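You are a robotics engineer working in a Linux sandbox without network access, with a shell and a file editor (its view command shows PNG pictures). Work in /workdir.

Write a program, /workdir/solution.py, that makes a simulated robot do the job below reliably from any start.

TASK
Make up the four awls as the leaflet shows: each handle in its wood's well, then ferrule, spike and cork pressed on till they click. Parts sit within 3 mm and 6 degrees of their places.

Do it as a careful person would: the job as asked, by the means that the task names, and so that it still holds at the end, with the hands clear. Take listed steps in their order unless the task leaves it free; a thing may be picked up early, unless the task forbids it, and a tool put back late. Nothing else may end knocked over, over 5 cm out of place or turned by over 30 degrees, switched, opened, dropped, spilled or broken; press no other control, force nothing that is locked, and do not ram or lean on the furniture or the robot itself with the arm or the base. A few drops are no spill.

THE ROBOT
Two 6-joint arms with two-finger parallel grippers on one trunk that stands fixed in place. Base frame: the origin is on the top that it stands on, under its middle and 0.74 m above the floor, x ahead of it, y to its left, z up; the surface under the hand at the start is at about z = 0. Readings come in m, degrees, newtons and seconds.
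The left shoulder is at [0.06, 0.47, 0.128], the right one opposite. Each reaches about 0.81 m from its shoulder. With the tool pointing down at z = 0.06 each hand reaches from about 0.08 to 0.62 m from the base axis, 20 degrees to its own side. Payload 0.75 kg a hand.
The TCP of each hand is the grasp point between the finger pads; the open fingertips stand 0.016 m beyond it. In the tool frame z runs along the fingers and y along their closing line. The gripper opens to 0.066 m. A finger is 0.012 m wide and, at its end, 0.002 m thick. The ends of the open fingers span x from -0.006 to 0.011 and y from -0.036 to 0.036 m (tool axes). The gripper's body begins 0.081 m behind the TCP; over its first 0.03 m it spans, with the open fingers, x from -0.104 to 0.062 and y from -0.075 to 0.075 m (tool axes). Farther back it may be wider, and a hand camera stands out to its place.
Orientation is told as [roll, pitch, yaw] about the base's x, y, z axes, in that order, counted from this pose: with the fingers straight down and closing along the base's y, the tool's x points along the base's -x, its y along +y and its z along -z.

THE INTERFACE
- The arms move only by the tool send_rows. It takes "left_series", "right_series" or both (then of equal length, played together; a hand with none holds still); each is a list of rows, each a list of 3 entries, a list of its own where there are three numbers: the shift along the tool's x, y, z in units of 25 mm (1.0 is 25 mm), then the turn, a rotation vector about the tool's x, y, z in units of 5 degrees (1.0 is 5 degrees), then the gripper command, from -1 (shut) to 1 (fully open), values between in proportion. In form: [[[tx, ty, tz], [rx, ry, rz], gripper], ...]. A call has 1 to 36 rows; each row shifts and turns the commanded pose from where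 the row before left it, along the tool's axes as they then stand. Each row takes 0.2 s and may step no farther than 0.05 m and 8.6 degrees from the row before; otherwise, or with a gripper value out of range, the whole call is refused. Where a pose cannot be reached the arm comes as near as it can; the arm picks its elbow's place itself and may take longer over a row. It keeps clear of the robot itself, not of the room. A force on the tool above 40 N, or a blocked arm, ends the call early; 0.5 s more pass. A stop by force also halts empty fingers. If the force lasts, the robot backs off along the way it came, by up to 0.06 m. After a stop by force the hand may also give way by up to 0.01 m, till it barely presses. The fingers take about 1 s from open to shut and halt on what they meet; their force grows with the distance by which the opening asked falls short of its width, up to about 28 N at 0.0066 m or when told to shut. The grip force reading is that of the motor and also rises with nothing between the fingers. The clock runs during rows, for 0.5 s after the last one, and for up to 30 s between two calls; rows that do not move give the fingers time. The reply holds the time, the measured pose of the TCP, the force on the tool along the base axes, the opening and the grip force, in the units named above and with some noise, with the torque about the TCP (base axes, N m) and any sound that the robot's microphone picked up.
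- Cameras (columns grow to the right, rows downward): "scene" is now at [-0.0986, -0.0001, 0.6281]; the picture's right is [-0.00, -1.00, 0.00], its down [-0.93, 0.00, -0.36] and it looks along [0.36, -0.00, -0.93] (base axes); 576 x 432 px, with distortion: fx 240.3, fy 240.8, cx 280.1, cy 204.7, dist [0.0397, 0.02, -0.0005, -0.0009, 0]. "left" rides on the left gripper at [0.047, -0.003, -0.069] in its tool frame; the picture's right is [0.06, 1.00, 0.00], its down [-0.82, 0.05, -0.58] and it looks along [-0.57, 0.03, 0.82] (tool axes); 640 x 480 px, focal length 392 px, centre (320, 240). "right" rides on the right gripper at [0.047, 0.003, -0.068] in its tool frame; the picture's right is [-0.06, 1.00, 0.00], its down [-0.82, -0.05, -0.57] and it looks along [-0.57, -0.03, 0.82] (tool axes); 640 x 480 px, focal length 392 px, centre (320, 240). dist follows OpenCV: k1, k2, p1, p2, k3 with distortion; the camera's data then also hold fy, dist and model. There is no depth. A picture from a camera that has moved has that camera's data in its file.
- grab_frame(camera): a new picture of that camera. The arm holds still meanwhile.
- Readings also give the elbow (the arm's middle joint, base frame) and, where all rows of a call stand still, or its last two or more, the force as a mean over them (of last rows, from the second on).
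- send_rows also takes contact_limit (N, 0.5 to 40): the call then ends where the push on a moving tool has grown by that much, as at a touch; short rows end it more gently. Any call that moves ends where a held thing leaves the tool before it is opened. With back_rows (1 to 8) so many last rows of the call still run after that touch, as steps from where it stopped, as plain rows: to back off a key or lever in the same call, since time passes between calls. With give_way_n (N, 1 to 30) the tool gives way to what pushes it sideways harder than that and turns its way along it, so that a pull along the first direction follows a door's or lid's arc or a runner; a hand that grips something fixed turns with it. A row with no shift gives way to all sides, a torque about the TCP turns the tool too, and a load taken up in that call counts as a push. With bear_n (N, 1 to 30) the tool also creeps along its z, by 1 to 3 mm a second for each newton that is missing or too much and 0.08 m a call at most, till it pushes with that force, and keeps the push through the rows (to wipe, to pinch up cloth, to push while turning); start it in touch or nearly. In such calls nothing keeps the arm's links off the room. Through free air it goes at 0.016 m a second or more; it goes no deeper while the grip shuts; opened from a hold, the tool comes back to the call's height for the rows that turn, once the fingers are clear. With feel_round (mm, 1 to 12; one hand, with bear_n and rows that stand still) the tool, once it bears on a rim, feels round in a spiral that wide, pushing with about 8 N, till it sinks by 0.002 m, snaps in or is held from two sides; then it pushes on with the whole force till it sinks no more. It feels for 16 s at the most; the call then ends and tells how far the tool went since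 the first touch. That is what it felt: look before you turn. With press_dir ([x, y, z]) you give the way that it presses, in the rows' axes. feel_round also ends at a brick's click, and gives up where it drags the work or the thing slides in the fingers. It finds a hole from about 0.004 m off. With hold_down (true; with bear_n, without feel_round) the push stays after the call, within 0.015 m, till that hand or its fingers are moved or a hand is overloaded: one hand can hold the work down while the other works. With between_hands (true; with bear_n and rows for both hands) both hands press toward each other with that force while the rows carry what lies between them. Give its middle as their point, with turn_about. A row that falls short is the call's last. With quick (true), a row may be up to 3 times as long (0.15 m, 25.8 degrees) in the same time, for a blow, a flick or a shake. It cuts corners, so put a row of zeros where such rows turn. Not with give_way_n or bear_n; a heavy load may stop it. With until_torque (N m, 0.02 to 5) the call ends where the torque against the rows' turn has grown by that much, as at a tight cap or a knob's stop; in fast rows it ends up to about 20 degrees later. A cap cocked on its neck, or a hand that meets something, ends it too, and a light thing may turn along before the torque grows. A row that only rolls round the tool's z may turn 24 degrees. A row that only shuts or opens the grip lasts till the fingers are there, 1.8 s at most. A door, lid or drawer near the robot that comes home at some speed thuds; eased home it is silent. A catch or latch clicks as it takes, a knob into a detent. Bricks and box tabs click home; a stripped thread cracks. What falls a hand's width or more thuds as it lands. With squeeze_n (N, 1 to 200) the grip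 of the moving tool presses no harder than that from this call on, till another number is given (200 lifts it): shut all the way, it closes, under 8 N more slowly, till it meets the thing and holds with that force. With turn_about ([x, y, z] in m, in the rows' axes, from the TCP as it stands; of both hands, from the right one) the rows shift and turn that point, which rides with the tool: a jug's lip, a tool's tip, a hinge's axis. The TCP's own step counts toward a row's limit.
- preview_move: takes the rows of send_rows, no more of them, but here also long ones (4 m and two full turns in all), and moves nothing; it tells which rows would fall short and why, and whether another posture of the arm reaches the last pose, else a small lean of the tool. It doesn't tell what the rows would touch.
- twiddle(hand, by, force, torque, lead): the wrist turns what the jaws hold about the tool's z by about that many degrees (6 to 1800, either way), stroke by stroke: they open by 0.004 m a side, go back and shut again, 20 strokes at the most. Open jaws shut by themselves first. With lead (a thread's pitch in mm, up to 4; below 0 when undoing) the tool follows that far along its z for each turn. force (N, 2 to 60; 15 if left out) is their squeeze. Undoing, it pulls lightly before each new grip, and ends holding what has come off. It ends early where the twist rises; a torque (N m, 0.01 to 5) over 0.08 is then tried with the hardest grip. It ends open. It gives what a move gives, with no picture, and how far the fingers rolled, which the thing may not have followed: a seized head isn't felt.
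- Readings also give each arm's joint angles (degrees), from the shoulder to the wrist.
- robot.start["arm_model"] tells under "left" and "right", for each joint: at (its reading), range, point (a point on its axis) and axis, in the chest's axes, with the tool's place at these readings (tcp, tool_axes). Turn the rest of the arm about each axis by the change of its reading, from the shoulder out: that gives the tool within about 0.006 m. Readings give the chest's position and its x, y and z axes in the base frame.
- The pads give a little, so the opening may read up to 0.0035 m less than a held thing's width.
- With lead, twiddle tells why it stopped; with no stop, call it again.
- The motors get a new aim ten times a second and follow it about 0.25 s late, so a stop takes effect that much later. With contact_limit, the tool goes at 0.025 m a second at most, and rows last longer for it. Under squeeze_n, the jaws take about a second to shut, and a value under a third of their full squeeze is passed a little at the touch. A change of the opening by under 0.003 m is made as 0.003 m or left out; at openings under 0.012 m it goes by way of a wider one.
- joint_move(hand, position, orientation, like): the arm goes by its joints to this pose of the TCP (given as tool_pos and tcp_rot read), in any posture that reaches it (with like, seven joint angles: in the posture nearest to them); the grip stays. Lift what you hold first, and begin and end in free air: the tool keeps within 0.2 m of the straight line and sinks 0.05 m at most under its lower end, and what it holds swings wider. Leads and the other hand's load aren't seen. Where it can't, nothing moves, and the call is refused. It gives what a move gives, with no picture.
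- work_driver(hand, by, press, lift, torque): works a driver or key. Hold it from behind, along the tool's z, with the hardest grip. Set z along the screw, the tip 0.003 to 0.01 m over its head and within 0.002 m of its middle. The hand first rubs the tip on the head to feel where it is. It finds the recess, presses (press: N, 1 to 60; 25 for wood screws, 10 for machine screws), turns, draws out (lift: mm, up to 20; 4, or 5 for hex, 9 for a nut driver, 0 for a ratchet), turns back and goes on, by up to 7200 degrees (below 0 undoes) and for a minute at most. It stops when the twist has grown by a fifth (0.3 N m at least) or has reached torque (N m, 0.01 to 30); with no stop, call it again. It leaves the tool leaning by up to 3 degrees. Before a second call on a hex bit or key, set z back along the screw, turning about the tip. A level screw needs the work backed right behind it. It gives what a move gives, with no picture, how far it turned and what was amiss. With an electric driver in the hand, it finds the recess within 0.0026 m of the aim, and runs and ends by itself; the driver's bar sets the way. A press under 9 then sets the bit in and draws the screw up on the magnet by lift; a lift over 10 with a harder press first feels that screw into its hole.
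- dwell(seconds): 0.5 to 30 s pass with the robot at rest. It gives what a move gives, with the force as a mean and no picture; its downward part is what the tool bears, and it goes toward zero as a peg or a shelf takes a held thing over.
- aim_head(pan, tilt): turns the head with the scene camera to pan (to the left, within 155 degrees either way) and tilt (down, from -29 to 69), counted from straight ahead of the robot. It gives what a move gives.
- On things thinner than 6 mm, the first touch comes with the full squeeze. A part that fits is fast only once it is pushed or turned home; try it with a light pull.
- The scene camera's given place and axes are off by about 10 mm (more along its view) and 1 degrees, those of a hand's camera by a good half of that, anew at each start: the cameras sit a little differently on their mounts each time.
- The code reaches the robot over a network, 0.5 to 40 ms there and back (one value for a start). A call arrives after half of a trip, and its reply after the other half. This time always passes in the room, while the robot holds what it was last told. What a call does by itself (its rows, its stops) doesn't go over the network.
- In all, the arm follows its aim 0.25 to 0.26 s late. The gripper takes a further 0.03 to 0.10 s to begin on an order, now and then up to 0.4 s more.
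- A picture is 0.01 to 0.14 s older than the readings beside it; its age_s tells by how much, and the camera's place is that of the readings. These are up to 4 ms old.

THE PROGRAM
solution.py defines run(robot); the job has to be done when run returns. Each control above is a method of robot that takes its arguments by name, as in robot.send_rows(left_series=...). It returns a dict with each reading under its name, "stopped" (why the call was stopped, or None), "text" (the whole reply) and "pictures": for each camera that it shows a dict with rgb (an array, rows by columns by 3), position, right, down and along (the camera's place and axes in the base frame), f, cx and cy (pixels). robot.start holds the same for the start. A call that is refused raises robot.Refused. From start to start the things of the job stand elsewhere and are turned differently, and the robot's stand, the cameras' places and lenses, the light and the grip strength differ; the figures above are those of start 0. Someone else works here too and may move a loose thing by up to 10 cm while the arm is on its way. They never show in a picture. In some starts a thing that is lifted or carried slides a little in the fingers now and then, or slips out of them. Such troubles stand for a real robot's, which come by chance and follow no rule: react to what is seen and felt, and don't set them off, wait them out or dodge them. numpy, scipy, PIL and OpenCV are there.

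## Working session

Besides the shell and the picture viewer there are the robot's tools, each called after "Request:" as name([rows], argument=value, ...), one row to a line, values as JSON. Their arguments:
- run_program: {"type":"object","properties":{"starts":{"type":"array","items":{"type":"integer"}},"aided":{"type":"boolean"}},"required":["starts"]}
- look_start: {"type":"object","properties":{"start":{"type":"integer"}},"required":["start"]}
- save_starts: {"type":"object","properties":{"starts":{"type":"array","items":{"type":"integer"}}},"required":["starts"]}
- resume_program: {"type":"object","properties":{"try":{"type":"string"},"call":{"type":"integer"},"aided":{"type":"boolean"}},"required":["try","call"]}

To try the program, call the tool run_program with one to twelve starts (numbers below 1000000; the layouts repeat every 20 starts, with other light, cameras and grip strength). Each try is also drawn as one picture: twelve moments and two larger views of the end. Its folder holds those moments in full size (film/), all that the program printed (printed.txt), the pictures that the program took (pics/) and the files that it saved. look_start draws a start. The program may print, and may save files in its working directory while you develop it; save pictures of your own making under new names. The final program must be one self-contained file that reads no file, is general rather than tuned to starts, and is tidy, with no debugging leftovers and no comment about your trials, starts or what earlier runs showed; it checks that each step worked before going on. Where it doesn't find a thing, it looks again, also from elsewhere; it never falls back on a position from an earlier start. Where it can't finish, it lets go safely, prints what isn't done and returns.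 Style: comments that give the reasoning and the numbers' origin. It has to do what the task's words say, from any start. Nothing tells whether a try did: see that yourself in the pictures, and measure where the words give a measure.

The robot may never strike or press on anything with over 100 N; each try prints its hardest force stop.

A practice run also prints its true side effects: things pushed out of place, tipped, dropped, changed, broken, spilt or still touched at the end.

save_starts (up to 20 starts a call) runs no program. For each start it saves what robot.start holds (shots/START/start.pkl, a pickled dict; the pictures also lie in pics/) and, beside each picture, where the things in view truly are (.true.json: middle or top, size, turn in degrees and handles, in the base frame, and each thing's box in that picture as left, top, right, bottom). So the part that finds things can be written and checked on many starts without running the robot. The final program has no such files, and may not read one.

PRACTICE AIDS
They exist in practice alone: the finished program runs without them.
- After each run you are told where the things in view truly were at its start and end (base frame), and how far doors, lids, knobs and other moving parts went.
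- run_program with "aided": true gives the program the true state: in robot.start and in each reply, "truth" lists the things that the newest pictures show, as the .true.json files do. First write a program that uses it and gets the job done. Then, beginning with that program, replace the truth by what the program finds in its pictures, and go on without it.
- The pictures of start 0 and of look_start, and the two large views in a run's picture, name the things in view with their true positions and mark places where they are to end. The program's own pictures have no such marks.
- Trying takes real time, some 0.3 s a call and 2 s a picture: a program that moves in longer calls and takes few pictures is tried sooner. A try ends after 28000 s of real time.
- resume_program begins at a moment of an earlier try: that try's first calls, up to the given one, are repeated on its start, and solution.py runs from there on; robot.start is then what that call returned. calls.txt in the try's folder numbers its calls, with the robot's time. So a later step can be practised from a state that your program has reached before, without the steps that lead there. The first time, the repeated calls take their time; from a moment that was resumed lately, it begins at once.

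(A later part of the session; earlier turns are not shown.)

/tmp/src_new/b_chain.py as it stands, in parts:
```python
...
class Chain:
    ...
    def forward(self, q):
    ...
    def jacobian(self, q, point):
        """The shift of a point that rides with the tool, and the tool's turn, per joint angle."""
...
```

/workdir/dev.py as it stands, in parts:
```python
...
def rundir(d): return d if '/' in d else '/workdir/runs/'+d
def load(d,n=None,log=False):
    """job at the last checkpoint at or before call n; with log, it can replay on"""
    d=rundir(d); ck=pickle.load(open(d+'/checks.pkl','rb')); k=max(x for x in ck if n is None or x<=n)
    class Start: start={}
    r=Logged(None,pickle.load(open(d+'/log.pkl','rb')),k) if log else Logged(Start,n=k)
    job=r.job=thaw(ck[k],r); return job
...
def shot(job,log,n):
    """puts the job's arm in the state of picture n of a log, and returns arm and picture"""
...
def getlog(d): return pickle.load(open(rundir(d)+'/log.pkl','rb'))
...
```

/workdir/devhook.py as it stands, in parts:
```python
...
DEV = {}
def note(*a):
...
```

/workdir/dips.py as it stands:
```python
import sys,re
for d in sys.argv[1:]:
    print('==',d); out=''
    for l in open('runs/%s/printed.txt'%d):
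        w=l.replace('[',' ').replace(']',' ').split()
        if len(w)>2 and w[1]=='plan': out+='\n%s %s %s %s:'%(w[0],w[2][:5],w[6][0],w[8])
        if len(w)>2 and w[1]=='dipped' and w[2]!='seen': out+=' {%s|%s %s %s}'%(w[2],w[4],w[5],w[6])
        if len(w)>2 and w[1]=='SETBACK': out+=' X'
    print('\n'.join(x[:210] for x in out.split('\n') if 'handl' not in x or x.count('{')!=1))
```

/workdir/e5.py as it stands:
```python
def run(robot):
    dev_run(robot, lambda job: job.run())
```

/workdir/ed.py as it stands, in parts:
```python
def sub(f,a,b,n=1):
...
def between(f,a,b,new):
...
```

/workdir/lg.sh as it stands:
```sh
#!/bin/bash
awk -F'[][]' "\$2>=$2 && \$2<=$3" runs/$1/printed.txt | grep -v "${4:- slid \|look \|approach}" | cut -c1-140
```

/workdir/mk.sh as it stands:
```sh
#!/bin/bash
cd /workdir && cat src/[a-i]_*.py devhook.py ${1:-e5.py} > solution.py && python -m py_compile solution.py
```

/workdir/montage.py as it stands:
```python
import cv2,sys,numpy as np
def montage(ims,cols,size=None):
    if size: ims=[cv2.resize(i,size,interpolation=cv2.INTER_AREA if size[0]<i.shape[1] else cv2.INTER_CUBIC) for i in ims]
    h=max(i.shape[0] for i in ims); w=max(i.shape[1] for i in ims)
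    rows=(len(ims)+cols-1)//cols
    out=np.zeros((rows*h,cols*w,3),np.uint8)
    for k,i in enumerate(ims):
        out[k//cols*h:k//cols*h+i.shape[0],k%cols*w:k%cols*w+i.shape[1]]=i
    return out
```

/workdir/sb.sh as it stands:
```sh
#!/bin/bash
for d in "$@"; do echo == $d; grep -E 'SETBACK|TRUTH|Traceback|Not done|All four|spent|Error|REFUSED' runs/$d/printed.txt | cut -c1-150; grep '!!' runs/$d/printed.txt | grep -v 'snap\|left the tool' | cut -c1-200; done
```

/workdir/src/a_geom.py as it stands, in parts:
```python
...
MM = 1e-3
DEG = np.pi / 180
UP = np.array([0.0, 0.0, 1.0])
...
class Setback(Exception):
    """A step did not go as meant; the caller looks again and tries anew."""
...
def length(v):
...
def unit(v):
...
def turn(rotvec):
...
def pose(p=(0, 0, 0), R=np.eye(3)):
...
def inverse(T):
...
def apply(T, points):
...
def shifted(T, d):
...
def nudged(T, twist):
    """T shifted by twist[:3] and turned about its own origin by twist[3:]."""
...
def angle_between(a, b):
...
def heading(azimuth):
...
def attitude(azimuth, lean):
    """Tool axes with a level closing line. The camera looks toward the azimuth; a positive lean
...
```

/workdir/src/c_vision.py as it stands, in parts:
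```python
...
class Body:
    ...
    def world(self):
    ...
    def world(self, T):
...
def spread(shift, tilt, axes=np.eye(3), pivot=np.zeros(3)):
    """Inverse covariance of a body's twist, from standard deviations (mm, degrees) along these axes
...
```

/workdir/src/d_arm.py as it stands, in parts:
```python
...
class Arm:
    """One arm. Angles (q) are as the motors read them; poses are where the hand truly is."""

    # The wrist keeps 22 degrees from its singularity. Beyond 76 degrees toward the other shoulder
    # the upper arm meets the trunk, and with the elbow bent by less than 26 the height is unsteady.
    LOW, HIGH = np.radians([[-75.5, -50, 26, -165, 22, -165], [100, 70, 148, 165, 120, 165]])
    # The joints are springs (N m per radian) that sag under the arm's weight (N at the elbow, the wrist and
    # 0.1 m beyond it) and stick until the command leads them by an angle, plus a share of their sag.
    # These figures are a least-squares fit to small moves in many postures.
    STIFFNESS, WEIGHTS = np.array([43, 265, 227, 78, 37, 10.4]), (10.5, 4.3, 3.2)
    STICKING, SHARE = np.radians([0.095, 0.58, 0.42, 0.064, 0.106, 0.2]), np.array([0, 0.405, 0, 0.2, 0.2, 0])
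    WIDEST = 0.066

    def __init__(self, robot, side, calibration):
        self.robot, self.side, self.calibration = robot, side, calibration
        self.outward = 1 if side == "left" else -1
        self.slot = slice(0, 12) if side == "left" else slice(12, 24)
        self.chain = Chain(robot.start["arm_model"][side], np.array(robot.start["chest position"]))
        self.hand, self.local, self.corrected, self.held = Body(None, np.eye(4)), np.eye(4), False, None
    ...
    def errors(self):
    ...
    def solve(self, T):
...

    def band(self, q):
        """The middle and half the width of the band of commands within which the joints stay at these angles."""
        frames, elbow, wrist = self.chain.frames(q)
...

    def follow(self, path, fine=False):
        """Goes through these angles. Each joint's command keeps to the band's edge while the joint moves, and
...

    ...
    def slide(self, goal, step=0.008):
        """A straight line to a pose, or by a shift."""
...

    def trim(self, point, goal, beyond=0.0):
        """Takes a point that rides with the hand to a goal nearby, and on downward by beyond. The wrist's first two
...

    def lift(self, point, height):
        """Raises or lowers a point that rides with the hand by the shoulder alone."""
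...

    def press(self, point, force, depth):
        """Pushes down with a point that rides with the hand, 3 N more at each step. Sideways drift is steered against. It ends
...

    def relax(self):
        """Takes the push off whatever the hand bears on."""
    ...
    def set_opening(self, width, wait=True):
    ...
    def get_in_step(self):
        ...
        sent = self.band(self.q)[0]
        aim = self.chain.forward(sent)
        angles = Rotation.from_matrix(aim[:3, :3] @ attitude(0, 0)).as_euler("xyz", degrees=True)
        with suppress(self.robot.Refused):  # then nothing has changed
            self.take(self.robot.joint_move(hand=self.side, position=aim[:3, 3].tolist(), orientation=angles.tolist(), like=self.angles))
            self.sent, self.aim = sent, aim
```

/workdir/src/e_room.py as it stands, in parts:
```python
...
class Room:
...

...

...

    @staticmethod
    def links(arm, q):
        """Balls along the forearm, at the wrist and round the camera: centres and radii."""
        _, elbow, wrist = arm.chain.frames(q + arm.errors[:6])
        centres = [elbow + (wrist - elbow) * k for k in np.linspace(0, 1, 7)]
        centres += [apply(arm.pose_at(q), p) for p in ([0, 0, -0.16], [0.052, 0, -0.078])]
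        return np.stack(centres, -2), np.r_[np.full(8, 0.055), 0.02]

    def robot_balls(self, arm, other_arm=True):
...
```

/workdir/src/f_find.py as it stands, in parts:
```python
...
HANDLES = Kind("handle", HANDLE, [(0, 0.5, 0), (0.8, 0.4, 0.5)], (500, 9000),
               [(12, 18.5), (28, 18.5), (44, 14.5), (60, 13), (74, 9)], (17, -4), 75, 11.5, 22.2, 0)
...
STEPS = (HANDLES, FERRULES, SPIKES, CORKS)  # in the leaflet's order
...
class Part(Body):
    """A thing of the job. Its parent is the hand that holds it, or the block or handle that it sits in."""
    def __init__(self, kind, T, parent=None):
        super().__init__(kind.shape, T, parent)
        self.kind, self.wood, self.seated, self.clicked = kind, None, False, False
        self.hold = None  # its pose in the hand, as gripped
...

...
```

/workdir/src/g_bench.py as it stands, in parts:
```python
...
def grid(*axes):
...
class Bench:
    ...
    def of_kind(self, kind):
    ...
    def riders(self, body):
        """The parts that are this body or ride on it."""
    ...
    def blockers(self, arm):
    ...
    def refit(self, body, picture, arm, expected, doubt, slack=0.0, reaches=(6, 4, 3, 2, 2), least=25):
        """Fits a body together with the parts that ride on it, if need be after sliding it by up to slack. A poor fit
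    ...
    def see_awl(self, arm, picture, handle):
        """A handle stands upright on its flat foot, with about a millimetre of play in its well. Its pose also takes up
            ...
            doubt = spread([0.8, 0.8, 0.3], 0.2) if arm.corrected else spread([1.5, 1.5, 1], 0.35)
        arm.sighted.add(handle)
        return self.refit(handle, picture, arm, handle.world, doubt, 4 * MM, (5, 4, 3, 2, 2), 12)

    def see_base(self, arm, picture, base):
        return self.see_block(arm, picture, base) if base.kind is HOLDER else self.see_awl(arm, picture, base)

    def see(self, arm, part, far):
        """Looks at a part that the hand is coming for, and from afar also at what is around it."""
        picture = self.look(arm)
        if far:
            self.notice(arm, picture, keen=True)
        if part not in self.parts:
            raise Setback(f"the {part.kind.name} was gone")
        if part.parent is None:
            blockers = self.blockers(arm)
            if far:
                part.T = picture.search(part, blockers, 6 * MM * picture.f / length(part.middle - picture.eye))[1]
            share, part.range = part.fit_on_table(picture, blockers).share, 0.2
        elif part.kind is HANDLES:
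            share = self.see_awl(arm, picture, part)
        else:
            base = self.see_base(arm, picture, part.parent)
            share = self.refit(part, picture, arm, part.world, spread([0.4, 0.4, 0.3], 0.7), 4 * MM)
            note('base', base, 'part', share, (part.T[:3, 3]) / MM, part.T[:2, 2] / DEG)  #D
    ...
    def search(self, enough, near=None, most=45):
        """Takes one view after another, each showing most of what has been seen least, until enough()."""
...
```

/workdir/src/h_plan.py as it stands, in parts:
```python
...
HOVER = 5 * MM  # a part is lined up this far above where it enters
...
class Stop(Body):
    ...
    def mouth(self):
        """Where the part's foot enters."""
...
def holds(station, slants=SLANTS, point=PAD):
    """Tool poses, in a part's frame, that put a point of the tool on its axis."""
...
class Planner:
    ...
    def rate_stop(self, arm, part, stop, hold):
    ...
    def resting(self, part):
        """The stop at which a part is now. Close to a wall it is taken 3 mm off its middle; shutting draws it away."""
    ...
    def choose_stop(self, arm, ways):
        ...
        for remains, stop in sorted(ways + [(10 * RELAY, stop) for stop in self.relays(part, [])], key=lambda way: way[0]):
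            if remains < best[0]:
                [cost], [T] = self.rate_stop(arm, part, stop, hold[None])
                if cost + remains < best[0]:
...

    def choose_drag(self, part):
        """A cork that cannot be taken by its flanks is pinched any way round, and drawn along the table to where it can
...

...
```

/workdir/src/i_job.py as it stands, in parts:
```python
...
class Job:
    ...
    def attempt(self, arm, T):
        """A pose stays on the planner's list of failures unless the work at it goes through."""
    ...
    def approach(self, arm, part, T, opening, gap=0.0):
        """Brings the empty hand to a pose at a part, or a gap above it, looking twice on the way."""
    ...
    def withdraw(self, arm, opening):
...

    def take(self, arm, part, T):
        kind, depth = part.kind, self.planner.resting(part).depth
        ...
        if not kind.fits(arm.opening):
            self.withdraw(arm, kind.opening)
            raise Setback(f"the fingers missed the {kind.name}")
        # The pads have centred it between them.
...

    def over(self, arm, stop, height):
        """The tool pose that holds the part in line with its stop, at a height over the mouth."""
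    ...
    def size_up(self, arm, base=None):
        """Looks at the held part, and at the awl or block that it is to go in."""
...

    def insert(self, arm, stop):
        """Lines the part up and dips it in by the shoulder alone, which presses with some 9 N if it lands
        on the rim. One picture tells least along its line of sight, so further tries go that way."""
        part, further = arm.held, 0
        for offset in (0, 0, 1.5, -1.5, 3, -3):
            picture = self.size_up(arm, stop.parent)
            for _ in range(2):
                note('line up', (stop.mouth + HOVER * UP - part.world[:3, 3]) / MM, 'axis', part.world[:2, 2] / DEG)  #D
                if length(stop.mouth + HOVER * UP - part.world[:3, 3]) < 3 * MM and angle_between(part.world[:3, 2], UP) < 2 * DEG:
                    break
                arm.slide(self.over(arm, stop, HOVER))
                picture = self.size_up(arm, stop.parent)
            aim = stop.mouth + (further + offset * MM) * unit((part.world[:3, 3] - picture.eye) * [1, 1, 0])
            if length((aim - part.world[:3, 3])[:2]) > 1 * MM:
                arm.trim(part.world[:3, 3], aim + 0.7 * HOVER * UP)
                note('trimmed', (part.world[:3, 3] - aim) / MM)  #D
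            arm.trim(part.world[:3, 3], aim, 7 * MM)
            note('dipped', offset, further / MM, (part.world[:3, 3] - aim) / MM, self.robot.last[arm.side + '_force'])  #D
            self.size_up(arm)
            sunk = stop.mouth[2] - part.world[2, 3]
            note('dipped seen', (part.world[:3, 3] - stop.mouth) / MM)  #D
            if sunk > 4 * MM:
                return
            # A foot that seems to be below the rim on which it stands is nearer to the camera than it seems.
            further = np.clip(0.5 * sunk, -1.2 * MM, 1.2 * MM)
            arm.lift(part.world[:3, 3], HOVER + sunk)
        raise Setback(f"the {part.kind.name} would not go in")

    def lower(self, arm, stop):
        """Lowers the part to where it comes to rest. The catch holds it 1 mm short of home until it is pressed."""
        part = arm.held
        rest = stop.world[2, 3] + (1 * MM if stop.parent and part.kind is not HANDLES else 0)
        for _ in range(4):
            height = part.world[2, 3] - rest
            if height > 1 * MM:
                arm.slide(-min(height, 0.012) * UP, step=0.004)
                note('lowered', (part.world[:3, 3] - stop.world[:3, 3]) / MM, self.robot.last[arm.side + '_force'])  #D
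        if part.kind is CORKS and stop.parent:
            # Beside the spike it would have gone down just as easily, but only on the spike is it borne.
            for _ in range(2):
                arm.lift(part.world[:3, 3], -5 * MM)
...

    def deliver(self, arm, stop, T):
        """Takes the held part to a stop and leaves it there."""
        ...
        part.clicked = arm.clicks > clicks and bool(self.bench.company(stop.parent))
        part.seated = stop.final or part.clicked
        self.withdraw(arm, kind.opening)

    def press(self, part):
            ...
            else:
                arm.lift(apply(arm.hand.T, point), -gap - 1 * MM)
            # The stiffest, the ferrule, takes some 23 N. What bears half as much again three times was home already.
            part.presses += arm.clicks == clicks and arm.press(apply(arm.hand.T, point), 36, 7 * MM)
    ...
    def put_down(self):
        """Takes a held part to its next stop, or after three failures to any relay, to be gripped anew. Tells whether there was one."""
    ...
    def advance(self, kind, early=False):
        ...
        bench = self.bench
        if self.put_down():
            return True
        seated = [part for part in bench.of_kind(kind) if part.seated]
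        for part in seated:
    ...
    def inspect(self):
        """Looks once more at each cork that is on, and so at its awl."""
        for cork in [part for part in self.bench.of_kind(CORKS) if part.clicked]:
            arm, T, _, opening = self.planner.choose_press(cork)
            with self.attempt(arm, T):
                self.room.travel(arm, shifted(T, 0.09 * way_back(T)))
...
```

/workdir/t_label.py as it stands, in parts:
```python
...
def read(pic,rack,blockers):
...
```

```bash
cd /workdir && cat ed.py && cp -r src old/src_0800 && cat > /tmp/e1.py <<'EOF'
from ed import *
between(D,"    # The joints are springs (N m","    WIDEST = 0.066","""    STIFFNESS = np.array([43, 265, 227, 78, 37, 10.4])  # the joints are springs; N m per radian, measured in presses
""")
between(D,"    def band(self, q):","    def follow(","""    @staticmethod
    def band(q):
        \"\"\"The middle and half the width of the band of commands within which friction keeps the joints at these angles.
        Shoulder and elbow sag under the arm's weight. The figures (degrees) are a least-squares fit to small moves in many postures.\"\"\"
        sag = 0.14 + 1.04 * np.sin(q[1]) + 0.65 * np.sin(q[1] + q[2])
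        return q - np.radians([0, sag, 0.29, 0, 0, 0]), np.radians([0.1, 0.44 + 0.53 * abs(sag), 0.35, 0.07, 0.15, 0.19])

""")
between(D,"    def trim(self, point, goal, beyond","    def press(","""    def trim(self, point, goal):
        \"\"\"Takes a point that rides with the hand to a goal nearby. The wrist's first two joints line it up, then the
        shoulder moves alone: these have little play, and friction holds the others.\"\"\"
        J = self.chain.jacobian(self.q + self.errors[:6], point)[:3]
        wrist, shoulder = np.zeros((2, 6))
        shoulder[1], *wrist[3:5] = np.linalg.solve(J[:, [1, 3, 4]], goal - point)
        shares = np.linspace(0, 1, 3 + int(length(J @ shoulder) / 0.003))[:, None]
        self.follow([self.q + wrist / 2, self.q + wrist, *(self.q + wrist + shoulder * shares)], fine=True)

    def feel_down(self, point, spot):
        \"\"\"Lowers a point that rides with the hand to a spot, in steps so short that it presses with only some 4 N if it lands
        on something first. Tells whether it did.\"\"\"
        grip, stalls = apply(inverse(self.hand.T), point), 0
        while point[2] > spot[2] + 1 * MM and stalls < 2:
            self.trim(point, np.r_[spot[:2], point[2] - 3.5 * MM])
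            before, point = point, apply(self.hand.T, grip)
            stalls += before[2] - point[2] < 1.5 * MM
            note('felt', (point - spot) / MM, self.robot.last[self.side + '_force'])  #D
        return stalls == 2

""")
sub(D,"""        aim = self.chain.forward(sent)
        angles = Rotation.from_matrix(aim[:3, :3] @ attitude(0, 0)).as_euler("xyz", degrees=True)
""","""        aim = self.chain.forward(sent)
        told = nudged(aim, self.bias)
        angles = Rotation.from_matrix(told[:3, :3] @ attitude(0, 0)).as_euler("xyz", degrees=True)
""")
sub(D,"position=aim[:3, 3].tolist()","position=told[:3, 3].tolist()")
between(I,"    def insert(self, arm, stop):","    def deliver(","""    def insert(self, arm, stop):
        \"\"\"Lines the part up and dips it in. One picture tells least along its line of sight, so further tries go that way.\"\"\"
        part, further = arm.held, 0
        for offset in (0, 0, 1.5, -1.5, 3, -3):
            picture = self.size_up(arm, stop.parent)
            for _ in range(2):
                note('line up', (stop.mouth + HOVER * UP - part.world[:3, 3]) / MM, 'axis', part.world[:2, 2] / DEG)  #D
                if length(stop.mouth + HOVER * UP - part.world[:3, 3]) < 3 * MM and angle_between(part.world[:3, 2], UP) < 2 * DEG:
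                    break
                arm.slide(self.over(arm, stop, HOVER))
                picture = self.size_up(arm, stop.parent)
            aim = stop.mouth + (further + offset * MM) * unit((part.world[:3, 3] - picture.eye) * [1, 1, 0])
            for _ in range(3):
                if length((aim - part.world[:3, 3])[:2]) > 0.8 * MM:
                    arm.trim(part.world[:3, 3], aim + 0.8 * HOVER * UP)
                    note('trimmed', (part.world[:3, 3] - aim) / MM)  #D
            arm.feel_down(part.world[:3, 3], aim - 6 * MM * UP)
            note('dipped', offset, further / MM, (part.world[:3, 3] - aim) / MM, self.robot.last[arm.side + '_force'])  #D
            self.size_up(arm)
            sunk = stop.mouth[2] - part.world[2, 3]
            note('dipped seen', (part.world[:3, 3] - stop.mouth) / MM)  #D
            if sunk > 4 * MM:
                return
            # A foot that seems to be below the rim on which it stands is nearer to the camera than it seems.
            further = np.clip(0.5 * sunk, -1.2 * MM, 1.2 * MM)
            arm.trim(part.world[:3, 3], aim + HOVER * UP)
        raise Setback(f"the {part.kind.name} would not go in")

    def lower(self, arm, stop):
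        \"\"\"Lowers the part until it is borne, which must be at about the right height: beside a spike, a cork goes down just as easily.\"\"\"
        part, rest = arm.held, stop.world[:3, 3]
        if stop.parent and part.world[2, 3] > rest[2] + 7 * MM:
            arm.slide(self.over(arm, stop, 5 * MM - stop.depth), step=0.004)
            note('lowered', (part.world[:3, 3] - rest) / MM, self.robot.last[arm.side + '_force'])  #D
        borne = arm.feel_down(part.world[:3, 3], rest - 7 * MM * UP)
        arm.relax()
        if not borne or part.world[2, 3] - rest[2] > 5 * MM + 0.1 * stop.depth:
            arm.slide((stop.mouth[2] + HOVER - part.world[2, 3]) * UP, step=0.004)
            raise Setback(f"the {part.kind.name} did not come to rest in its place")

""")
sub(I,"""                arm.lift(apply(arm.hand.T, point), -gap - 1 * MM)
""","""                arm.trim(apply(arm.hand.T, point), apply(arm.hand.T, point) - (gap + 1 * MM) * UP)
""")
EOF
python /tmp/e1.py && grep -n "lift(" src/*.py; ./mk.sh e5.py; cat devhook.py | head -120
```

```text
def sub(f,a,b,n=1):
    s=open(f).read(); assert s.count(a)>=1,(f,a); assert n!=1 or s.count(a)==1,(f,a,s.count(a)); open(f,'w').write(s.replace(a,b))
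def between(f,a,b,new):
    s=open(f).read(); assert s.count(a)==1,(f,a,s.count(a)); i=s.index(a); j=s.index(b,i) if b else len(s); open(f,'w').write(s[:i]+new+s[j:])
A,B,C,D,E,F,G,H,I=['src/'+n for n in 'a_geom.py b_chain.py c_vision.py d_arm.py e_room.py f_find.py g_bench.py h_plan.py i_job.py'.split()]


# ======== development only ========
import pickle, time, sys, os, traceback, io, base64
np.set_printoptions(precision=1, suppress=True, linewidth=190, floatmode='fixed')
TW = np.array([1e3, 1e3, 1e3, 57.3, 57.3, 57.3])
DEV = {}
def note(*a):
    r = DEV.get('robot')
    print('[%d]' % r.n if r else '', *[('%.2f' % x if isinstance(x, (float, np.floating)) else x) for x in a], flush=True)
def draw(pic, bodies, blockers, gain=None):
    im = np.clip(pic.rgb[:, :, ::-1] * (gain or min(2.5, 215 / np.percentile(pic.rgb, 95))), 0, 255).astype('u1')
    for b in bodies:
        col = (0, 0, 255) if isinstance(b, Part) and b.kind is HANDLES else (255, 0, 255) if isinstance(b, Part) else (0, 255, 0)
        px = np.round(pic.outline(b, blockers)[1]).astype(int); im[px[:, 1], px[:, 0]] = col
    return im[::-1, ::-1].copy()
def _names(): return {k: v for k, v in globals().items() if isinstance(v, (type, Kind, Turned, Compound)) and k[0] != '_' and k[0].isupper() and k != 'Rotation'}
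def freeze(o):
    ids = {id(v): k for k, v in _names().items()}
    class P(pickle.Pickler):
        def persistent_id(self, x): return 'robot' if isinstance(x, Logged) else ids.get(id(x))
    f = io.BytesIO(); P(f).dump(o); return f.getvalue()
def thaw(data, robot):
    class U(pickle.Unpickler):
        def persistent_load(self, k): return robot if k == 'robot' else globals()[k]
    return U(io.BytesIO(data)).load()
class Abort(BaseException): pass
class Logged:
    """Logs every call; replays a log when there is no real robot."""
    def __init__(self, robot, replay=None, n=0):
        self.real, self.replay, self.n = robot, replay, n
        self.log = {}; self.start = self.last = robot.start if robot else replay[n][2]; self.Refused = getattr(robot, 'Refused', KeyError); self.spent = 0
        self.log[n] = ('start', {}, {k: v for k, v in self.start.items()}); self.checks = {}; self.truth = []; self.pending = None; self.job = None; self.stop_at = None; DEV['robot'] = self
    def flush(self):
        if self.pending and self.job and self.real:
            n, arm, pic = self.pending; b = self.job.bench
            cv2.imwrite('o%04d.png' % n, draw(pic, [arm.hand, b.rack] + b.parts, b.blockers(arm)), [cv2.IMWRITE_PNG_COMPRESSION, 1])
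            for t in self.truth if self.checks else []:
                k = [k for k in STEPS if k.name in t['name']]; key = (t['name'], *np.round(t['centre'], 2))
                if k and key not in DEV.setdefault('odd', []) and min([length(p.middle - t['centre']) for p in b.of_kind(k[0])], default=1) > 0.022:
                    DEV['odd'].append(key); note('TRUTH unmodelled', t['name'], np.array(t['centre']) * 1e3, t['tilt'])
        self.pending = None
    def check(self):
        self.checks[self.n] = freeze(self.job)
    def __getattr__(self, name):
        def call(**kw):
            self.flush(); n = self.n + 1
            if self.real is None:
                if n not in self.replay or self.replay[n][0] != name or n == self.stop_at: raise Abort(n, name)
                rep = self.replay[n][2]
                for s in rep.get('pictures', {}).values():
                    if isinstance(s['rgb'], bytes): s['rgb'] = cv2.imdecode(np.frombuffer(s['rgb'], 'u1'), 1)
            else:
                t = time.time()
                try: rep = getattr(self.real, name)(**kw)
                except self.Refused as e:
                    note('REFUSED', name, e); raise
                self.spent += time.time() - t
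                small = dict(rep); small['pictures'] = {k: dict(s, rgb=cv2.imencode('.png', s['rgb'])[1].tobytes()) for k, s in (rep.get('pictures') or {}).items()} if name == 'grab_frame' else {}
                self.log[n] = (name, kw, small)
            self.n = n
            if name != 'grab_frame': self.last = rep
            elif rep.get('truth'): self.truth = rep['truth']
            if rep.get('stopped') or rep.get('heard'): note('!!', rep.get('stopped'), rep.get('heard'))
            return rep
        return call
_picture, _advance, _recover = Arm.picture, Job.advance, Job.recover
def _pic(self):
    p = _picture(self); self.robot.pending = (self.robot.n, self, p); DEV['pic'] = p; DEV['arm'] = self; return p
def _adv(self, kind, early=False):
    self.robot.check(); return _advance(self, kind, early)
def _rec(self):
    DEV['setbacks'] = DEV.get('setbacks', 0) + 1
    if DEV['setbacks'] > DEV.get('most', 8): raise Abort('too many setbacks')
    return _recover(self)
Arm.picture, Job.advance, Job.recover = _pic, _adv, _rec
def dev_run(robot, body, state=None, n=0):
    robot = Logged(robot, n=n); t0 = time.time(); c0 = time.process_time()
    job = robot.job = thaw(state, robot) if state else Job(robot)
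    try: body(job)
    except (Exception, Abort): traceback.print_exc(file=sys.stdout)
    finally:
        robot.flush(); robot.check(); pickle.dump(robot.checks, open('checks.pkl', 'wb')); pickle.dump(robot.log, open('log.pkl', 'wb'))
        print('spent %.0f of %.0f s, cpu %.0f, calls %d, t %.0f' % (robot.spent, time.time() - t0, time.process_time() - c0, robot.n, robot.last['t'])); print(' ' * 2700)
```

```bash
cd /workdir && cat > /tmp/e2.py <<'EOF'
from ed import *
sub(G,"""        arm.sighted.add(handle)
        return self.refit(handle, picture, arm, handle.world, doubt, 4 * MM, (5, 4, 3, 2, 2), 12)
""","""        arm.sighted.add(handle)
        share = self.refit(handle, picture, arm, handle.world, doubt, 4 * MM, (5, 4, 3, 2, 2), 12)
        if share is not None and share < 0.7:
            share = self.see_wedged(arm, picture, handle, share)
        known, handle.wedged = handle.wedged, angle_between(handle.world[:3, 2], UP) > 3 * DEG
        if handle.wedged and not known:
            raise Setback("an awl stood askew")
        return share

    def see_wedged(self, arm, picture, handle, upright_share):
        \"\"\"Pushed aside at its top, an awl can stick at 5 to 8 degrees between the walls of its well. Tries whether that fits far better.\"\"\"
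        kept, socket, pivot = (handle.T, handle.covariance), self.rack.T @ self.socket(handle), 14 * MM * UP
        guesses = [socket @ pose(pivot + 1.3 * MM * UP, turn(tilt * heading(azimuth))) @ pose(-pivot)
                   for tilt, azimuth in np.radians(grid((4, 7), np.arange(0, 360, 24)))]
        reach = 2.5 * MM * picture.f / length(handle.middle - picture.eye)
        handle.world = picture.search(handle, self.blockers(arm), reach, guesses, blur=2)[1]
        share = self.refit(handle, picture, arm, shifted(socket, 1.3 * MM * UP), spread(1, 5, pivot=pivot), least=40) or 0
        note('wedged?', upright_share, share, handle.T[:3, 3] / MM, handle.T[:2, 2] / DEG)  #D
        if share > max(0.7, upright_share + 0.2):
            return share
        handle.T, handle.covariance = kept
        return upright_share
""")
sub(F,"self.kind, self.wood, self.seated, self.clicked = kind, None, False, False","self.kind, self.wood, self.seated, self.clicked, self.wedged = kind, None, False, False, False")
EOF
python /tmp/e2.py && cat > t_wedge.py <<'EOF'
from dev import *
import builtins
Part.wedged=False
for run in sys.argv[1:]:
    log=getlog(run); ck=sorted(pickle.load(open(rundir(run)+'/checks.pkl','rb'))); txt=open(rundir(run)+'/printed.txt').read().split('\n')
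    low=sorted({int(l[1:l.index(']')]) for l in txt if '] base ' in l and l.split()[2] not in ('None',) and float(l.split()[2])<0.72})
    print('==',run,len(low)); last=0
    for n in low:
        if n-last<9: continue
        last=n
        job=load(run,n); b=job.bench
        for a in b.arms: a.held=None
        arm,pic=shot(job,log,n); tr=[t for t in log[n][2]['truth'] if 'handle' in t['name']]
        hs=[h for h in b.of_kind(HANDLES) if h.seated]
        if not hs: continue
        h=min(hs,key=lambda h:length((h.middle-arm.hand.T[:3,3])[:2]))
        if length((h.middle-arm.hand.T[:3,3])[:2])>0.08: continue
        t=min(tr,key=lambda t:length(h.middle-t['centre']),default=None); DEV['robot'].n=n
        try: s=b.see_awl(arm,pic,h)
        except Setback: s='WEDGED'
        print('  ',n,s if isinstance(s,str) or s is None else '%.2f'%s,'truth tilt',t and t['tilt'])
EOF
timeout 550 python t_wedge.py 035_start8 035_start10 035_start3 035_start16 2>&1 | grep -v slid | cut -c1-110
```

```text
== 035_start8 15
[316] wedged? 0.54 0.79 [ -1.04 -94.31 -21.24] [ 3.27 -5.61]
   316 WEDGED truth tilt 6
[712] wedged? 0.07 0 [ -0.00  96.00 -22.20] [0.00 0.00]
   712 0.07 truth tilt 5
[730] wedged? 0.50 0.65 [ -1.25  97.14 -20.83] [ 3.21 -2.53]
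   730 0.50 truth tilt 5
[752] wedged? 0.51 0.52 [ -1.89  95.94 -20.77] [ 3.40 -2.53]
   752 0.51 truth tilt 5
[763] wedged? 0.60 0.67 [ -1.32  97.23 -21.08] [ 3.95 -3.28]
   763 0.60 truth tilt 5
[781] wedged? 0.41 0.52 [ -0.87  97.28 -20.65] [ 3.00 -2.93]
   781 0.41 truth tilt 5
[808] wedged? 0.65 0.87 [ -0.56  98.37 -20.40] [ 3.79 -4.57]
   808 WEDGED truth tilt 5
== 035_start10 36
[522] wedged? 0.59 0.76 [ -1.89  97.90 -21.13] [ 3.89 -3.74]
   522 0.59 truth tilt 6
[566] wedged? 0.44 0.90 [ -0.93  30.59 -20.94] [3.08 5.17]
   566 WEDGED truth tilt 5
[576] wedged? 0.51 0.90 [ -0.50  30.65 -20.46] [2.58 5.06]
   576 WEDGED truth tilt 5
[635] wedged? 0.54 0.54 [  1.37  31.21 -19.99] [0.36 5.32]
   635 0.54 truth tilt 5
[644] wedged? 0.43 0.44 [  0.02  30.18 -20.83] [4.10 5.65]
   644 0.43 truth tilt 6
[653] wedged? 0.44 0.45 [ -0.39  30.61 -20.31] [4.10 5.65]
   653 0.44 truth tilt 7
[665] wedged? 0.57 0.44 [  0.15  30.40 -20.32] [4.10 5.65]
   665 0.57 truth tilt 6
[674] wedged? 0.40 0.45 [ -0.30  30.83 -19.81] [4.10 5.65]
   674 0.40 truth tilt 7
[687] wedged? 0.67 0.47 [  0.60  30.87 -20.22] [0.83 3.91]
   687 0.67 truth tilt 6
[696] wedged? 0.39 0.51 [ -2.99  33.13 -19.15] [4.60 1.99]
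   696 0.39 truth tilt 7
[705] wedged? 0.43 0.50 [ -0.53  30.32 -20.81] [4.10 5.65]
   705 0.43 truth tilt 6
[714] wedged? 0.45 0.94 [ -0.28  31.15 -19.98] [3.24 5.54]
   714 WEDGED truth tilt 7
[723] wedged? 0.45 0.48 [ -2.29  31.93 -20.25] [6.05 3.49]
   723 0.45 truth tilt 6
[732] wedged? 0.46 0.52 [ -3.72  33.85 -19.40] [6.10 1.99]
   732 0.46 truth tilt 7
== 035_start3 30
[311] wedged? 0.62 0.85 [ -0.83 -34.21 -21.52] [2.06 5.45]
   311 WEDGED truth tilt 5
   334 0.71 truth tilt 0
[601] wedged? 0.42 0.59 [ -2.30  31.34 -21.58] [6.22 3.34]
   601 0.42 truth tilt 6
[611] wedged? 0.61 0.84 [ -1.56  31.49 -20.33] [3.44 4.81]
   611 WEDGED truth tilt 6
[672] wedged? 0.56 0 [  0.40 -31.62 -23.58] [0.02 0.01]
   672 0.56 truth tilt 0
[735] wedged? 0.50 0 [  0.00  96.00 -22.20] [0.00 0.00]
   735 0.50 truth tilt 0
[754] wedged? 0.06 0 [  0.00  96.00 -22.20] [0.00 0.00]
   754 0.06 truth tilt 5
[768] wedged? 0.57 0.55 [  1.04  93.35 -20.62] [1.35 4.33]
   768 0.57 truth tilt 6
[778] wedged? 0.51 0.64 [ -1.72  95.35 -20.99] [4.64 1.10]
   778 0.51 truth tilt 6
[904] wedged? 0.53 0.53 [ -1.88  32.35 -20.99] [4.80 1.68]
   904 0.53 truth tilt 6
[915] wedged? 0.62 0.61 [ -0.63  36.32 -21.08] [ 2.36 -8.22]
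   915 0.62 truth tilt 3
[924] wedged? 0.61 0.54 [ -0.31  35.66 -21.09] [ 1.74 -6.66]
   924 0.61 truth tilt 3
[933] wedged? 0.60 0.67 [ -0.00  34.52 -21.12] [ 0.96 -4.56]
   933 0.60 truth tilt 2
[942] wedged? 0.62 0.58 [ -0.68  35.97 -20.84] [ 2.24 -8.40]
   942 0.62 truth tilt 3
   953 0.77 truth tilt 1
== 035_start16 3
[432] wedged? 0.61 0 [  1.06  96.15 -19.84] [-3.97  0.42]
   432 0.61 truth tilt 0
```

```bash
cd /workdir && cat > /tmp/e3.py <<'EOF'
from ed import *
sub(G,"""        if share is not None and share < 0.7:
            share = self.see_wedged(arm, picture, handle, share)
        known, handle.wedged = handle.wedged, angle_between(handle.world[:3, 2], UP) > 3 * DEG
        if handle.wedged and not known:
            raise Setback("an awl stood askew")
        return share
""","""        if share is None:
            return None
        if share < 0.75:
            share = self.see_wedged(arm, picture, handle, share)
        known, handle.wedged = handle.wedged, share < 0.3 or angle_between(handle.world[:3, 2], UP) > 3 * DEG
        if handle.wedged and not known:
            raise Setback("an awl did not stand upright")
        return share
""")
sub(G,"if share > max(0.7, upright_share + 0.2):","if share > max(0.6, upright_share + 0.12):")
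sub(H,"            if remains < best[0]:\n","            if remains < best[0] and not getattr(stop.parent, \"wedged\", False):\n")
sub(H,"""    def choose_drag(self, part):""","""    def choose_pinch(self, part):
        \"\"\"The arm and tool pose for gripping a part that stays where it is.\"\"\"
        rated = [(arm, *self.rate_stop(arm, part, self.resting(part), holds(part.kind.station))) for arm in self.arms]
        arm, costs, T = min(rated, key=lambda entry: entry[1].min())
        if costs.min() == np.inf:
            raise Setback(f"the {part.kind.name} was out of reach")
        return arm, T[costs.argmin()]

    def choose_drag(self, part):""")
sub(I,"""    def take(self, arm, part, T):""","""    def leave(self, arm, part):
        \"\"\"Withdraws from a part, and if it sits in something, sees afresh that both stand as they should.\"\"\"
        self.withdraw(arm, part.kind.opening)
        if part.parent:
            arm.sighted.clear()
            self.bench.see(arm, part, far=False)

    def take(self, arm, part, T):""")
sub(I,"""    def over(self, arm, stop, height):""","""    def straighten(self):
        \"\"\"Sets a wedged awl upright by its topmost part. Tells whether there was one.\"\"\"
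        for handle in self.bench.of_kind(HANDLES):
            if handle.wedged:
                top = max(self.bench.riders(handle), key=lambda part: STEPS.index(part.kind))
                arm, T = self.planner.choose_pinch(top)
                with self.attempt(arm, T):
                    self.approach(arm, top, T, top.kind.opening)
                    arm.set_opening(0)
                    note('straighten', arm.opening / MM, handle.T[:2, 2] / DEG)  #D
                    arm.slide(self.bench.rack.T @ self.bench.socket(handle) @ inverse(handle.world) @ arm.hand.T, step=0.003)
                    handle.wedged = False
                    self.leave(arm, top)
                return True
        return False

    def over(self, arm, stop, height):""")
sub(I,"""        part.seated = stop.final or part.clicked
        self.withdraw(arm, kind.opening)
""","""        part.seated = stop.final or part.clicked
        self.leave(arm, part)
""")
sub(I,"""            self.withdraw(arm, kind.opening)
            if not part.clicked:""","""            self.leave(arm, part)
            if not part.clicked:""")
sub(I,"""        if self.put_down():
            return True
        seated""","""        if self.put_down() or self.straighten():
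            return True
        seated""")
sub(I,"""        \"\"\"Looks once more at each cork that is on, and so at its awl.\"\"\"
""","""        \"\"\"Looks once more at each cork that is on, and so at its awl.\"\"\"
        if self.straighten():
            return True
""")
EOF
python /tmp/e3.py && ./mk.sh e5.py && python lint.py
```

```text
unused ['BOX_EDGES', 'base64', 'os', 'run']
unused methods ['persistent_id', 'persistent_load']
odd attrs []
```

Request:
run_program(starts=[3,10,8,1], aided=true)

```text
start 3: the program ran to its end; ended at 1450 s after 783 calls; force stops 0; side effects: none; picture: runs/036_start3/film.png
truly, at the start (base frame, m): blackwood handle middle [0.253, 0.304, 0.04], turned -85.0 degrees; boxwood handle middle [0.363, 0.345, 0.04], turned 106.0 degrees; padauk handle middle [0.276, 0.431, 0.04], turned 152.0 degrees; purpleheart handle middle [0.335, 0.027, 0.04], turned -20.0 degrees; brass ferrule middle [0.338, 0.184, 0.007], turned -117.0 degrees; steel spike middle [0.375, -0.125, 0.052], turned 77.0 degrees; cork guard middle [0.238, -0.122, 0.008], turned -145.0 degrees; brass ferrule middle [0.333, 0.425, 0.007], turned 161.0 degrees; steel spike middle [0.366, -0.164, 0.052], turned 77.0 degrees; cork guard middle [0.129, 0.092, 0.008], turned -71.0 degrees; brass ferrule middle [0.147, -0.017, 0.007], turned 58.0 degrees; steel spike middle [0.357, -0.203, 0.052], turned 77.0 degrees; cork guard middle [0.371, -0.066, 0.008], turned -143.0 degrees; brass ferrule middle [0.029, 0.229, 0.007], turned 56.0 degrees; steel spike middle [0.348, -0.242, 0.052], turned 77.0 degrees; cork guard middle [0.179, -0.277, 0.008], turned -81.0 degrees
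truly, at the end (base frame, m): blackwood handle middle [0.268, 0.186, 0.05], turned -94.0 degrees; boxwood handle middle [0.268, 0.122, 0.05], turned 96.0 degrees; padauk handle middle [0.268, 0.058, 0.05], turned 101.0 degrees; purpleheart handle middle [0.268, -0.006, 0.05], turned -30.0 degrees; brass ferrule middle [0.268, 0.058, 0.083], turned -18.0 degrees; steel spike middle [0.268, 0.186, 0.112], turned 51.0 degrees; cork guard middle [0.268, 0.058, 0.153], turned -46.0 degrees; brass ferrule middle [0.268, 0.122, 0.083], turned 116.0 degrees; steel spike middle [0.268, -0.006, 0.112], turned 106.0 degrees; cork guard middle [0.268, 0.122, 0.153], turned -87.0 degrees; brass ferrule middle [0.268, -0.006, 0.083], turned -21.0 degrees; steel spike middle [0.268, 0.058, 0.112], turned 88.0 degrees; cork guard middle [0.268, -0.006, 0.153], turned -41.0 degrees; brass ferrule middle [0.268, 0.186, 0.083], turned -64.0 degrees; steel spike middle [0.268, 0.122, 0.112], turned 74.0 degrees; cork guard middle [0.268, 0.186, 0.153], turned -102.0 degrees

start 10: the program ran to its end; ended at 1603 s after 837 calls; force stops 0; side effects: none; picture: runs/036_start10/film.png
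truly, at the start (base frame, m): blackwood handle middle [0.211, 0.146, 0.04], turned -34.0 degrees; boxwood handle middle [0.349, 0.279, 0.04], turned 2.0 degrees; padauk handle middle [0.212, 0.236, 0.04], turned -86.0 degrees; purpleheart handle middle [0.19, 0.412, 0.04], turned 92.0 degrees; brass ferrule middle [0.381, 0.053, 0.007], turned -94.0 degrees; steel spike middle [0.235, -0.174, 0.052], turned 108.0 degrees; cork guard middle [0.259, -0.041, 0.008], turned -180.0 degrees; brass ferrule middle [0.401, 0.175, 0.007], turned -52.0 degrees; steel spike middle [0.247, -0.212, 0.052], turned 108.0 degrees; cork guard middle [0.42, -0.106, 0.008], turned 21.0 degrees; brass ferrule middle [0.458, 0.383, 0.007], turned 103.0 degrees; steel spike middle [0.259, -0.25, 0.052], turned 108.0 degrees; cork guard middle [0.207, 0.076, 0.008], turned 114.0 degrees; brass ferrule middle [0.367, -0.169, 0.007], turned -86.0 degrees; steel spike middle [0.271, -0.289, 0.052], turned 108.0 degrees; cork guard middle [0.34, -0.34, 0.008], turned -162.0 degrees
truly, at the end (base frame, m): blackwood handle middle [0.318, 0.186, 0.05], turned -12.0 degrees; boxwood handle middle [0.318, 0.122, 0.05], turned -15.0 degrees; padauk handle middle [0.318, 0.058, 0.05], turned -85.0 degrees; purpleheart handle middle [0.318, -0.006, 0.05], turned -75.0 degrees; brass ferrule middle [0.318, 0.186, 0.083], turned 41.0 degrees; steel spike middle [0.318, 0.186, 0.112], turned 172.0 degrees; cork guard middle [0.318, 0.122, 0.153], turned 32.0 degrees; brass ferrule middle [0.318, 0.058, 0.083], turned 31.0 degrees; steel spike middle [0.318, -0.006, 0.112], turned 110.0 degrees; cork guard middle [0.318, 0.186, 0.153], turned -111.0 degrees; brass ferrule middle [0.318, 0.122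, 0.083], turned 65.0 degrees; steel spike middle [0.318, 0.058, 0.112], turned 106.0 degrees; cork guard middle [0.318, 0.058, 0.153], turned 142.0 degrees; brass ferrule middle [0.318, -0.006, 0.083], turned -64.0 degrees; steel spike middle [0.318, 0.122, 0.112], turned 104.0 degrees; cork guard middle [0.318, -0.006, 0.153], turned -71.0 degrees

start 8: the program ran to its end; ended at 1102 s after 615 calls; force stops 4, the hardest at 41 N; side effects: none; picture: runs/036_start8/film.png
truly, at the start (base frame, m): blackwood handle middle [0.212, 0.452, 0.04], turned -88.0 degrees; boxwood handle middle [0.216, 0.185, 0.04], turned 17.0 degrees; padauk handle middle [0.365, 0.143, 0.04], turned 136.0 degrees; purpleheart handle middle [0.311, 0.299, 0.04], turned -81.0 degrees; brass ferrule middle [0.395, 0.067, 0.007], turned 81.0 degrees; steel spike middle [0.384, -0.151, 0.052], turned 110.0 degrees; cork guard middle [0.433, 0.194, 0.008], turned -150.0 degrees; brass ferrule middle [0.051, 0.201, 0.007], turned 23.0 degrees; steel spike middle [0.398, -0.189, 0.052], turned 110.0 degrees; cork guard middle [0.317, -0.094, 0.008], turned 123.0 degrees; brass ferrule middle [0.122, 0.061, 0.007], turned 142.0 degrees; steel spike middle [0.411, -0.226, 0.052], turned 110.0 degrees; cork guard middle [0.19, -0.363, 0.008], turned -10.0 degrees; brass ferrule middle [0.234, 0.132, 0.007], turned -63.0 degrees; steel spike middle [0.424, -0.264, 0.052], turned 110.0 degrees; cork guard middle [0.438, 0.049, 0.008], turned 57.0 degrees
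truly, at the end (base frame, m): boxwood handle middle [0.318, 0.122, 0.05], turned 29.0 degrees; padauk handle middle [0.318, 0.058, 0.05], turned 135.0 degrees; purpleheart handle middle [0.318, -0.006, 0.05], turned -110.0 degrees; brass ferrule middle [0.318, 0.122, 0.083], turned -157.0 degrees; cork guard middle [0.099, 0.176, 0.008], turned 45.0 degrees; steel spike middle [0.398, -0.189, 0.052], turned 110.0 degrees; cork guard middle [0.317, -0.094, 0.008], turned 123.0 degrees; brass ferrule middle [0.318, -0.006, 0.083], turned -118.0 degrees; steel spike middle [0.411, -0.226, 0.052], turned 110.0 degrees; cork guard middle [0.19, -0.363, 0.008], turned -10.0 degrees; brass ferrule middle [0.318, 0.058, 0.083], turned -101.0 degrees; steel spike middle [0.424, -0.264, 0.052], turned 110.0 degrees; cork guard middle [0.158, 0.179, 0.008], turned -18.0 degrees; star knob middle [0.28, -0.52, 0.012], turned 90.0 degrees; padauk segment middle [0.275, -0.625, 0.011], turned -93.0 degrees; maple segment middle [0.2, -0.625, 0.011], turned -88.0 degrees

start 1: the program ran to its end; ended at 1395 s after 771 calls; force stops 0; side effects: none; picture: runs/036_start1/film.png
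truly, at the start (base frame, m): blackwood handle middle [0.303, 0.178, 0.04], turned 8.0 degrees; boxwood handle middle [0.272, 0.427, 0.04], turned 12.0 degrees; padauk handle middle [0.345, 0.424, 0.04], turned -37.0 degrees; purpleheart handle middle [0.249, 0.162, 0.04], turned -71.0 degrees; brass ferrule middle [0.198, 0.368, 0.007], turned 109.0 degrees; steel spike middle [0.504, -0.147, 0.052], turned 105.0 degrees; cork guard middle [0.179, -0.186, 0.008], turned 81.0 degrees; brass ferrule middle [0.21, 0.243, 0.007], turned -88.0 degrees; steel spike middle [0.515, -0.186, 0.052], turned 105.0 degrees; cork guard middle [0.232, -0.266, 0.008], turned -30.0 degrees; brass ferrule middle [0.407, 0.339, 0.007], turned -90.0 degrees; steel spike middle [0.525, -0.225, 0.052], turned 105.0 degrees; cork guard middle [0.35, -0.106, 0.008], turned -110.0 degrees; brass ferrule middle [0.177, 0.284, 0.007], turned -147.0 degrees; steel spike middle [0.536, -0.263, 0.052], turned 105.0 degrees; cork guard middle [0.274, -0.109, 0.008], turned -7.0 degrees
truly, at the end (base frame, m): blackwood handle middle [0.368, 0.186, 0.05], turned 12.0 degrees; boxwood handle middle [0.368, 0.122, 0.05], turned -24.0 degrees; padauk handle middle [0.368, 0.058, 0.05], turned -86.0 degrees; purpleheart handle middle [0.368, -0.006, 0.05], turned -66.0 degrees; brass ferrule middle [0.368, 0.122, 0.083], turned 100.0 degrees; steel spike middle [0.368, 0.186, 0.112], turned 178.0 degrees; cork guard middle [0.368, 0.186, 0.153], turned -107.0 degrees; brass ferrule middle [0.368, 0.186, 0.083], turned -65.0 degrees; steel spike middle [0.368, -0.006, 0.112], turned 133.0 degrees; cork guard middle [0.368, 0.058, 0.153], turned -158.0 degrees; brass ferrule middle [0.368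, -0.006, 0.083], turned -117.0 degrees; steel spike middle [0.368, 0.058, 0.112], turned 111.0 degrees; cork guard middle [0.368, -0.006, 0.153], turned -50.0 degrees; brass ferrule middle [0.368, 0.058, 0.083], turned -147.0 degrees; steel spike middle [0.368, 0.122, 0.112], turned 112.0 degrees; cork guard middle [0.368, 0.122, 0.153], turned -148.0 degrees
```

```bash
cd /workdir; ./sb.sh 036_start3 036_start10 036_start8 036_start1; python dips.py 036_start3 036_start10 036_start8 036_start1 | cut -c1-150
```

```text
== 036_start3
[192] SETBACK the ferrule was not seen
[192] TRUTH unmodelled brass ferrule [411.0 465.0   7.0] 0
All four awls are made up.
spent 1144 of 1279 s, cpu 104, calls 783, t 1450
== 036_start10
All four awls are made up.
spent 1225 of 1387 s, cpu 123, calls 837, t 1603
== 036_start8
[87] TRUTH unmodelled drilled spike block [ 404.0 -208.0   14.0] 0
[245] SETBACK stopped in row 4 (left hand): the held thing left the tool; the commanded pose is now the measured one
[267] SETBACK stopped in row 3 (left hand): the force on the tool passed its limit at 41 N (the readings are from after the stop); the commanded pose 
[289] SETBACK stopped in row 4 (right hand): the force on the tool passed its limit at 40 N (the readings are from after the stop); the commanded pose
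[317] SETBACK the ferrule did not click
[341] SETBACK the ferrule did not click
[365] SETBACK stopped in row 4 (left hand): the force on the tool passed its limit at 40 N (the readings are from after the stop); the commanded pose 
[387] SETBACK stopped in row 4 (right hand): the force on the tool passed its limit at 40 N (the readings are from after the stop); the commanded pose
[416] SETBACK the ferrule did not click
[615] SETBACK stopped in row 21 (left hand): the held thing left the tool; the commanded pose is now the measured one
Traceback (most recent call last):
Traceback (most recent call last):
spent 864 of 967 s, cpu 75, calls 615, t 1102
[267] !! stopped in row 3 (left hand): the force on the tool passed its limit at 41 N (the readings are from after the stop); the commanded pose is now the measured one None
[289] !! stopped in row 4 (right hand): the force on the tool passed its limit at 40 N (the readings are from after the stop); the commanded pose is now the measured one None
[365] !! stopped in row 4 (left hand): the force on the tool passed its limit at 40 N (the readings are from after the stop); the commanded pose is now the measured one None
[387] !! stopped in row 4 (right hand): the force on the tool passed its limit at 40 N (the readings are from after the stop); the commanded pose is now the measured one None
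== 036_start1
[284] SETBACK the ferrule was not seen
[284] TRUTH unmodelled brass ferrule [456.0 311.0   7.0] 0
All four awls are made up.
spent 1091 of 1198 s, cpu 87, calls 771, t 1394
== 036_start3

187 ferru l 0: X
198 ferru l 0: {0|-0.5 1.2 -7.9}
242 ferru l 5: {0|-0.5 -0.1 -7.3}
285 ferru r 20: {0|0.0 -0.7 -6.4}
332 ferru l -30: {0|0.1 -0.1 -5.6}
380 spike l 35: {0|-0.9 0.2 -8.8}
422 spike r 25: {0|-0.3 -1.3 -8.1}
467 spike r 10: {0|-0.1 -1.0 -7.1}
512 spike r 0: {0|0.5 0.2 -7.3}
557 cork r 65: {0|-0.1 -1.1 -8.6}
604 cork r -40: {0|0.6 -0.6 -7.4}
651 cork r -55: {0|0.1 -1.0 -5.5}
699 cork r -95:
722 cork r 50: {0|0.5 -0.5 -8.0}
== 036_start10

201 ferru l 0: {0|0.1 0.5 -7.2}
248 ferru r 5: {0|0.0 -0.6 -7.1}
297 ferru l 5: {0|0.4 -0.3 -8.1}
347 ferru l 5: {0|0.2 0.1 -8.0}
392 spike l 30: {0|-0.6 0.9 -9.1}
435 spike r 30: {0|-0.3 -0.8 -10.0}
482 spike r 20: {0|0.1 -1.0 -6.2}
529 spike r 5: {0|0.1 -0.8 -7.4}
575 cork r -60: {0|-0.1 -0.8 -10.7}
620 cork l -80:
642 cork l -50: {0|-0.5 0.3 -8.1}
684 cork r 110:
707 cork r 55: {0|-0.2 -1.1 -12.0}
751 cork l 85:
775 cork l -45: {0|0.6 0.6 -6.5}
== 036_start8

201 ferru l 5: {0|-0.3 0.0 -5.6} X X X X X X X X
444 ferru l 5: {0|0.2 0.2 -7.4}
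491 ferru l 20: {0|-0.2 0.3 -5.5}
534 ferru l -30: {0|0.0 0.3 -7.6}
582 cork l -70:
604 cork l -100: X
== 036_start1

185 ferru l 0: {0|-0.2 0.7 -10.0}
231 ferru l 0: {0|-0.4 0.6 -8.2}
279 ferru l 10: X
290 ferru l -10: {0|-0.1 0.5 -8.3}
336 ferru l 15: {0|0.2 -0.2 -9.2}
381 spike r 50: {0|-1.4 -1.8 -8.8}
435 spike r 35: {0|-0.2 -0.5 -6.3}
477 spike r 20: {0|-0.1 -1.5 -7.3}
520 spike r 10: {0|-0.8 -1.3 -9.1}
566 cork r -45: {0|-0.6 -0.4 -8.4}
611 cork r 55: {0|0.3 -0.6 -6.7}
658 cork r -45: {0|0.7 -1.0 -8.8}
707 cork r -55: {0|-0.5 -1.1 -10.4}
```

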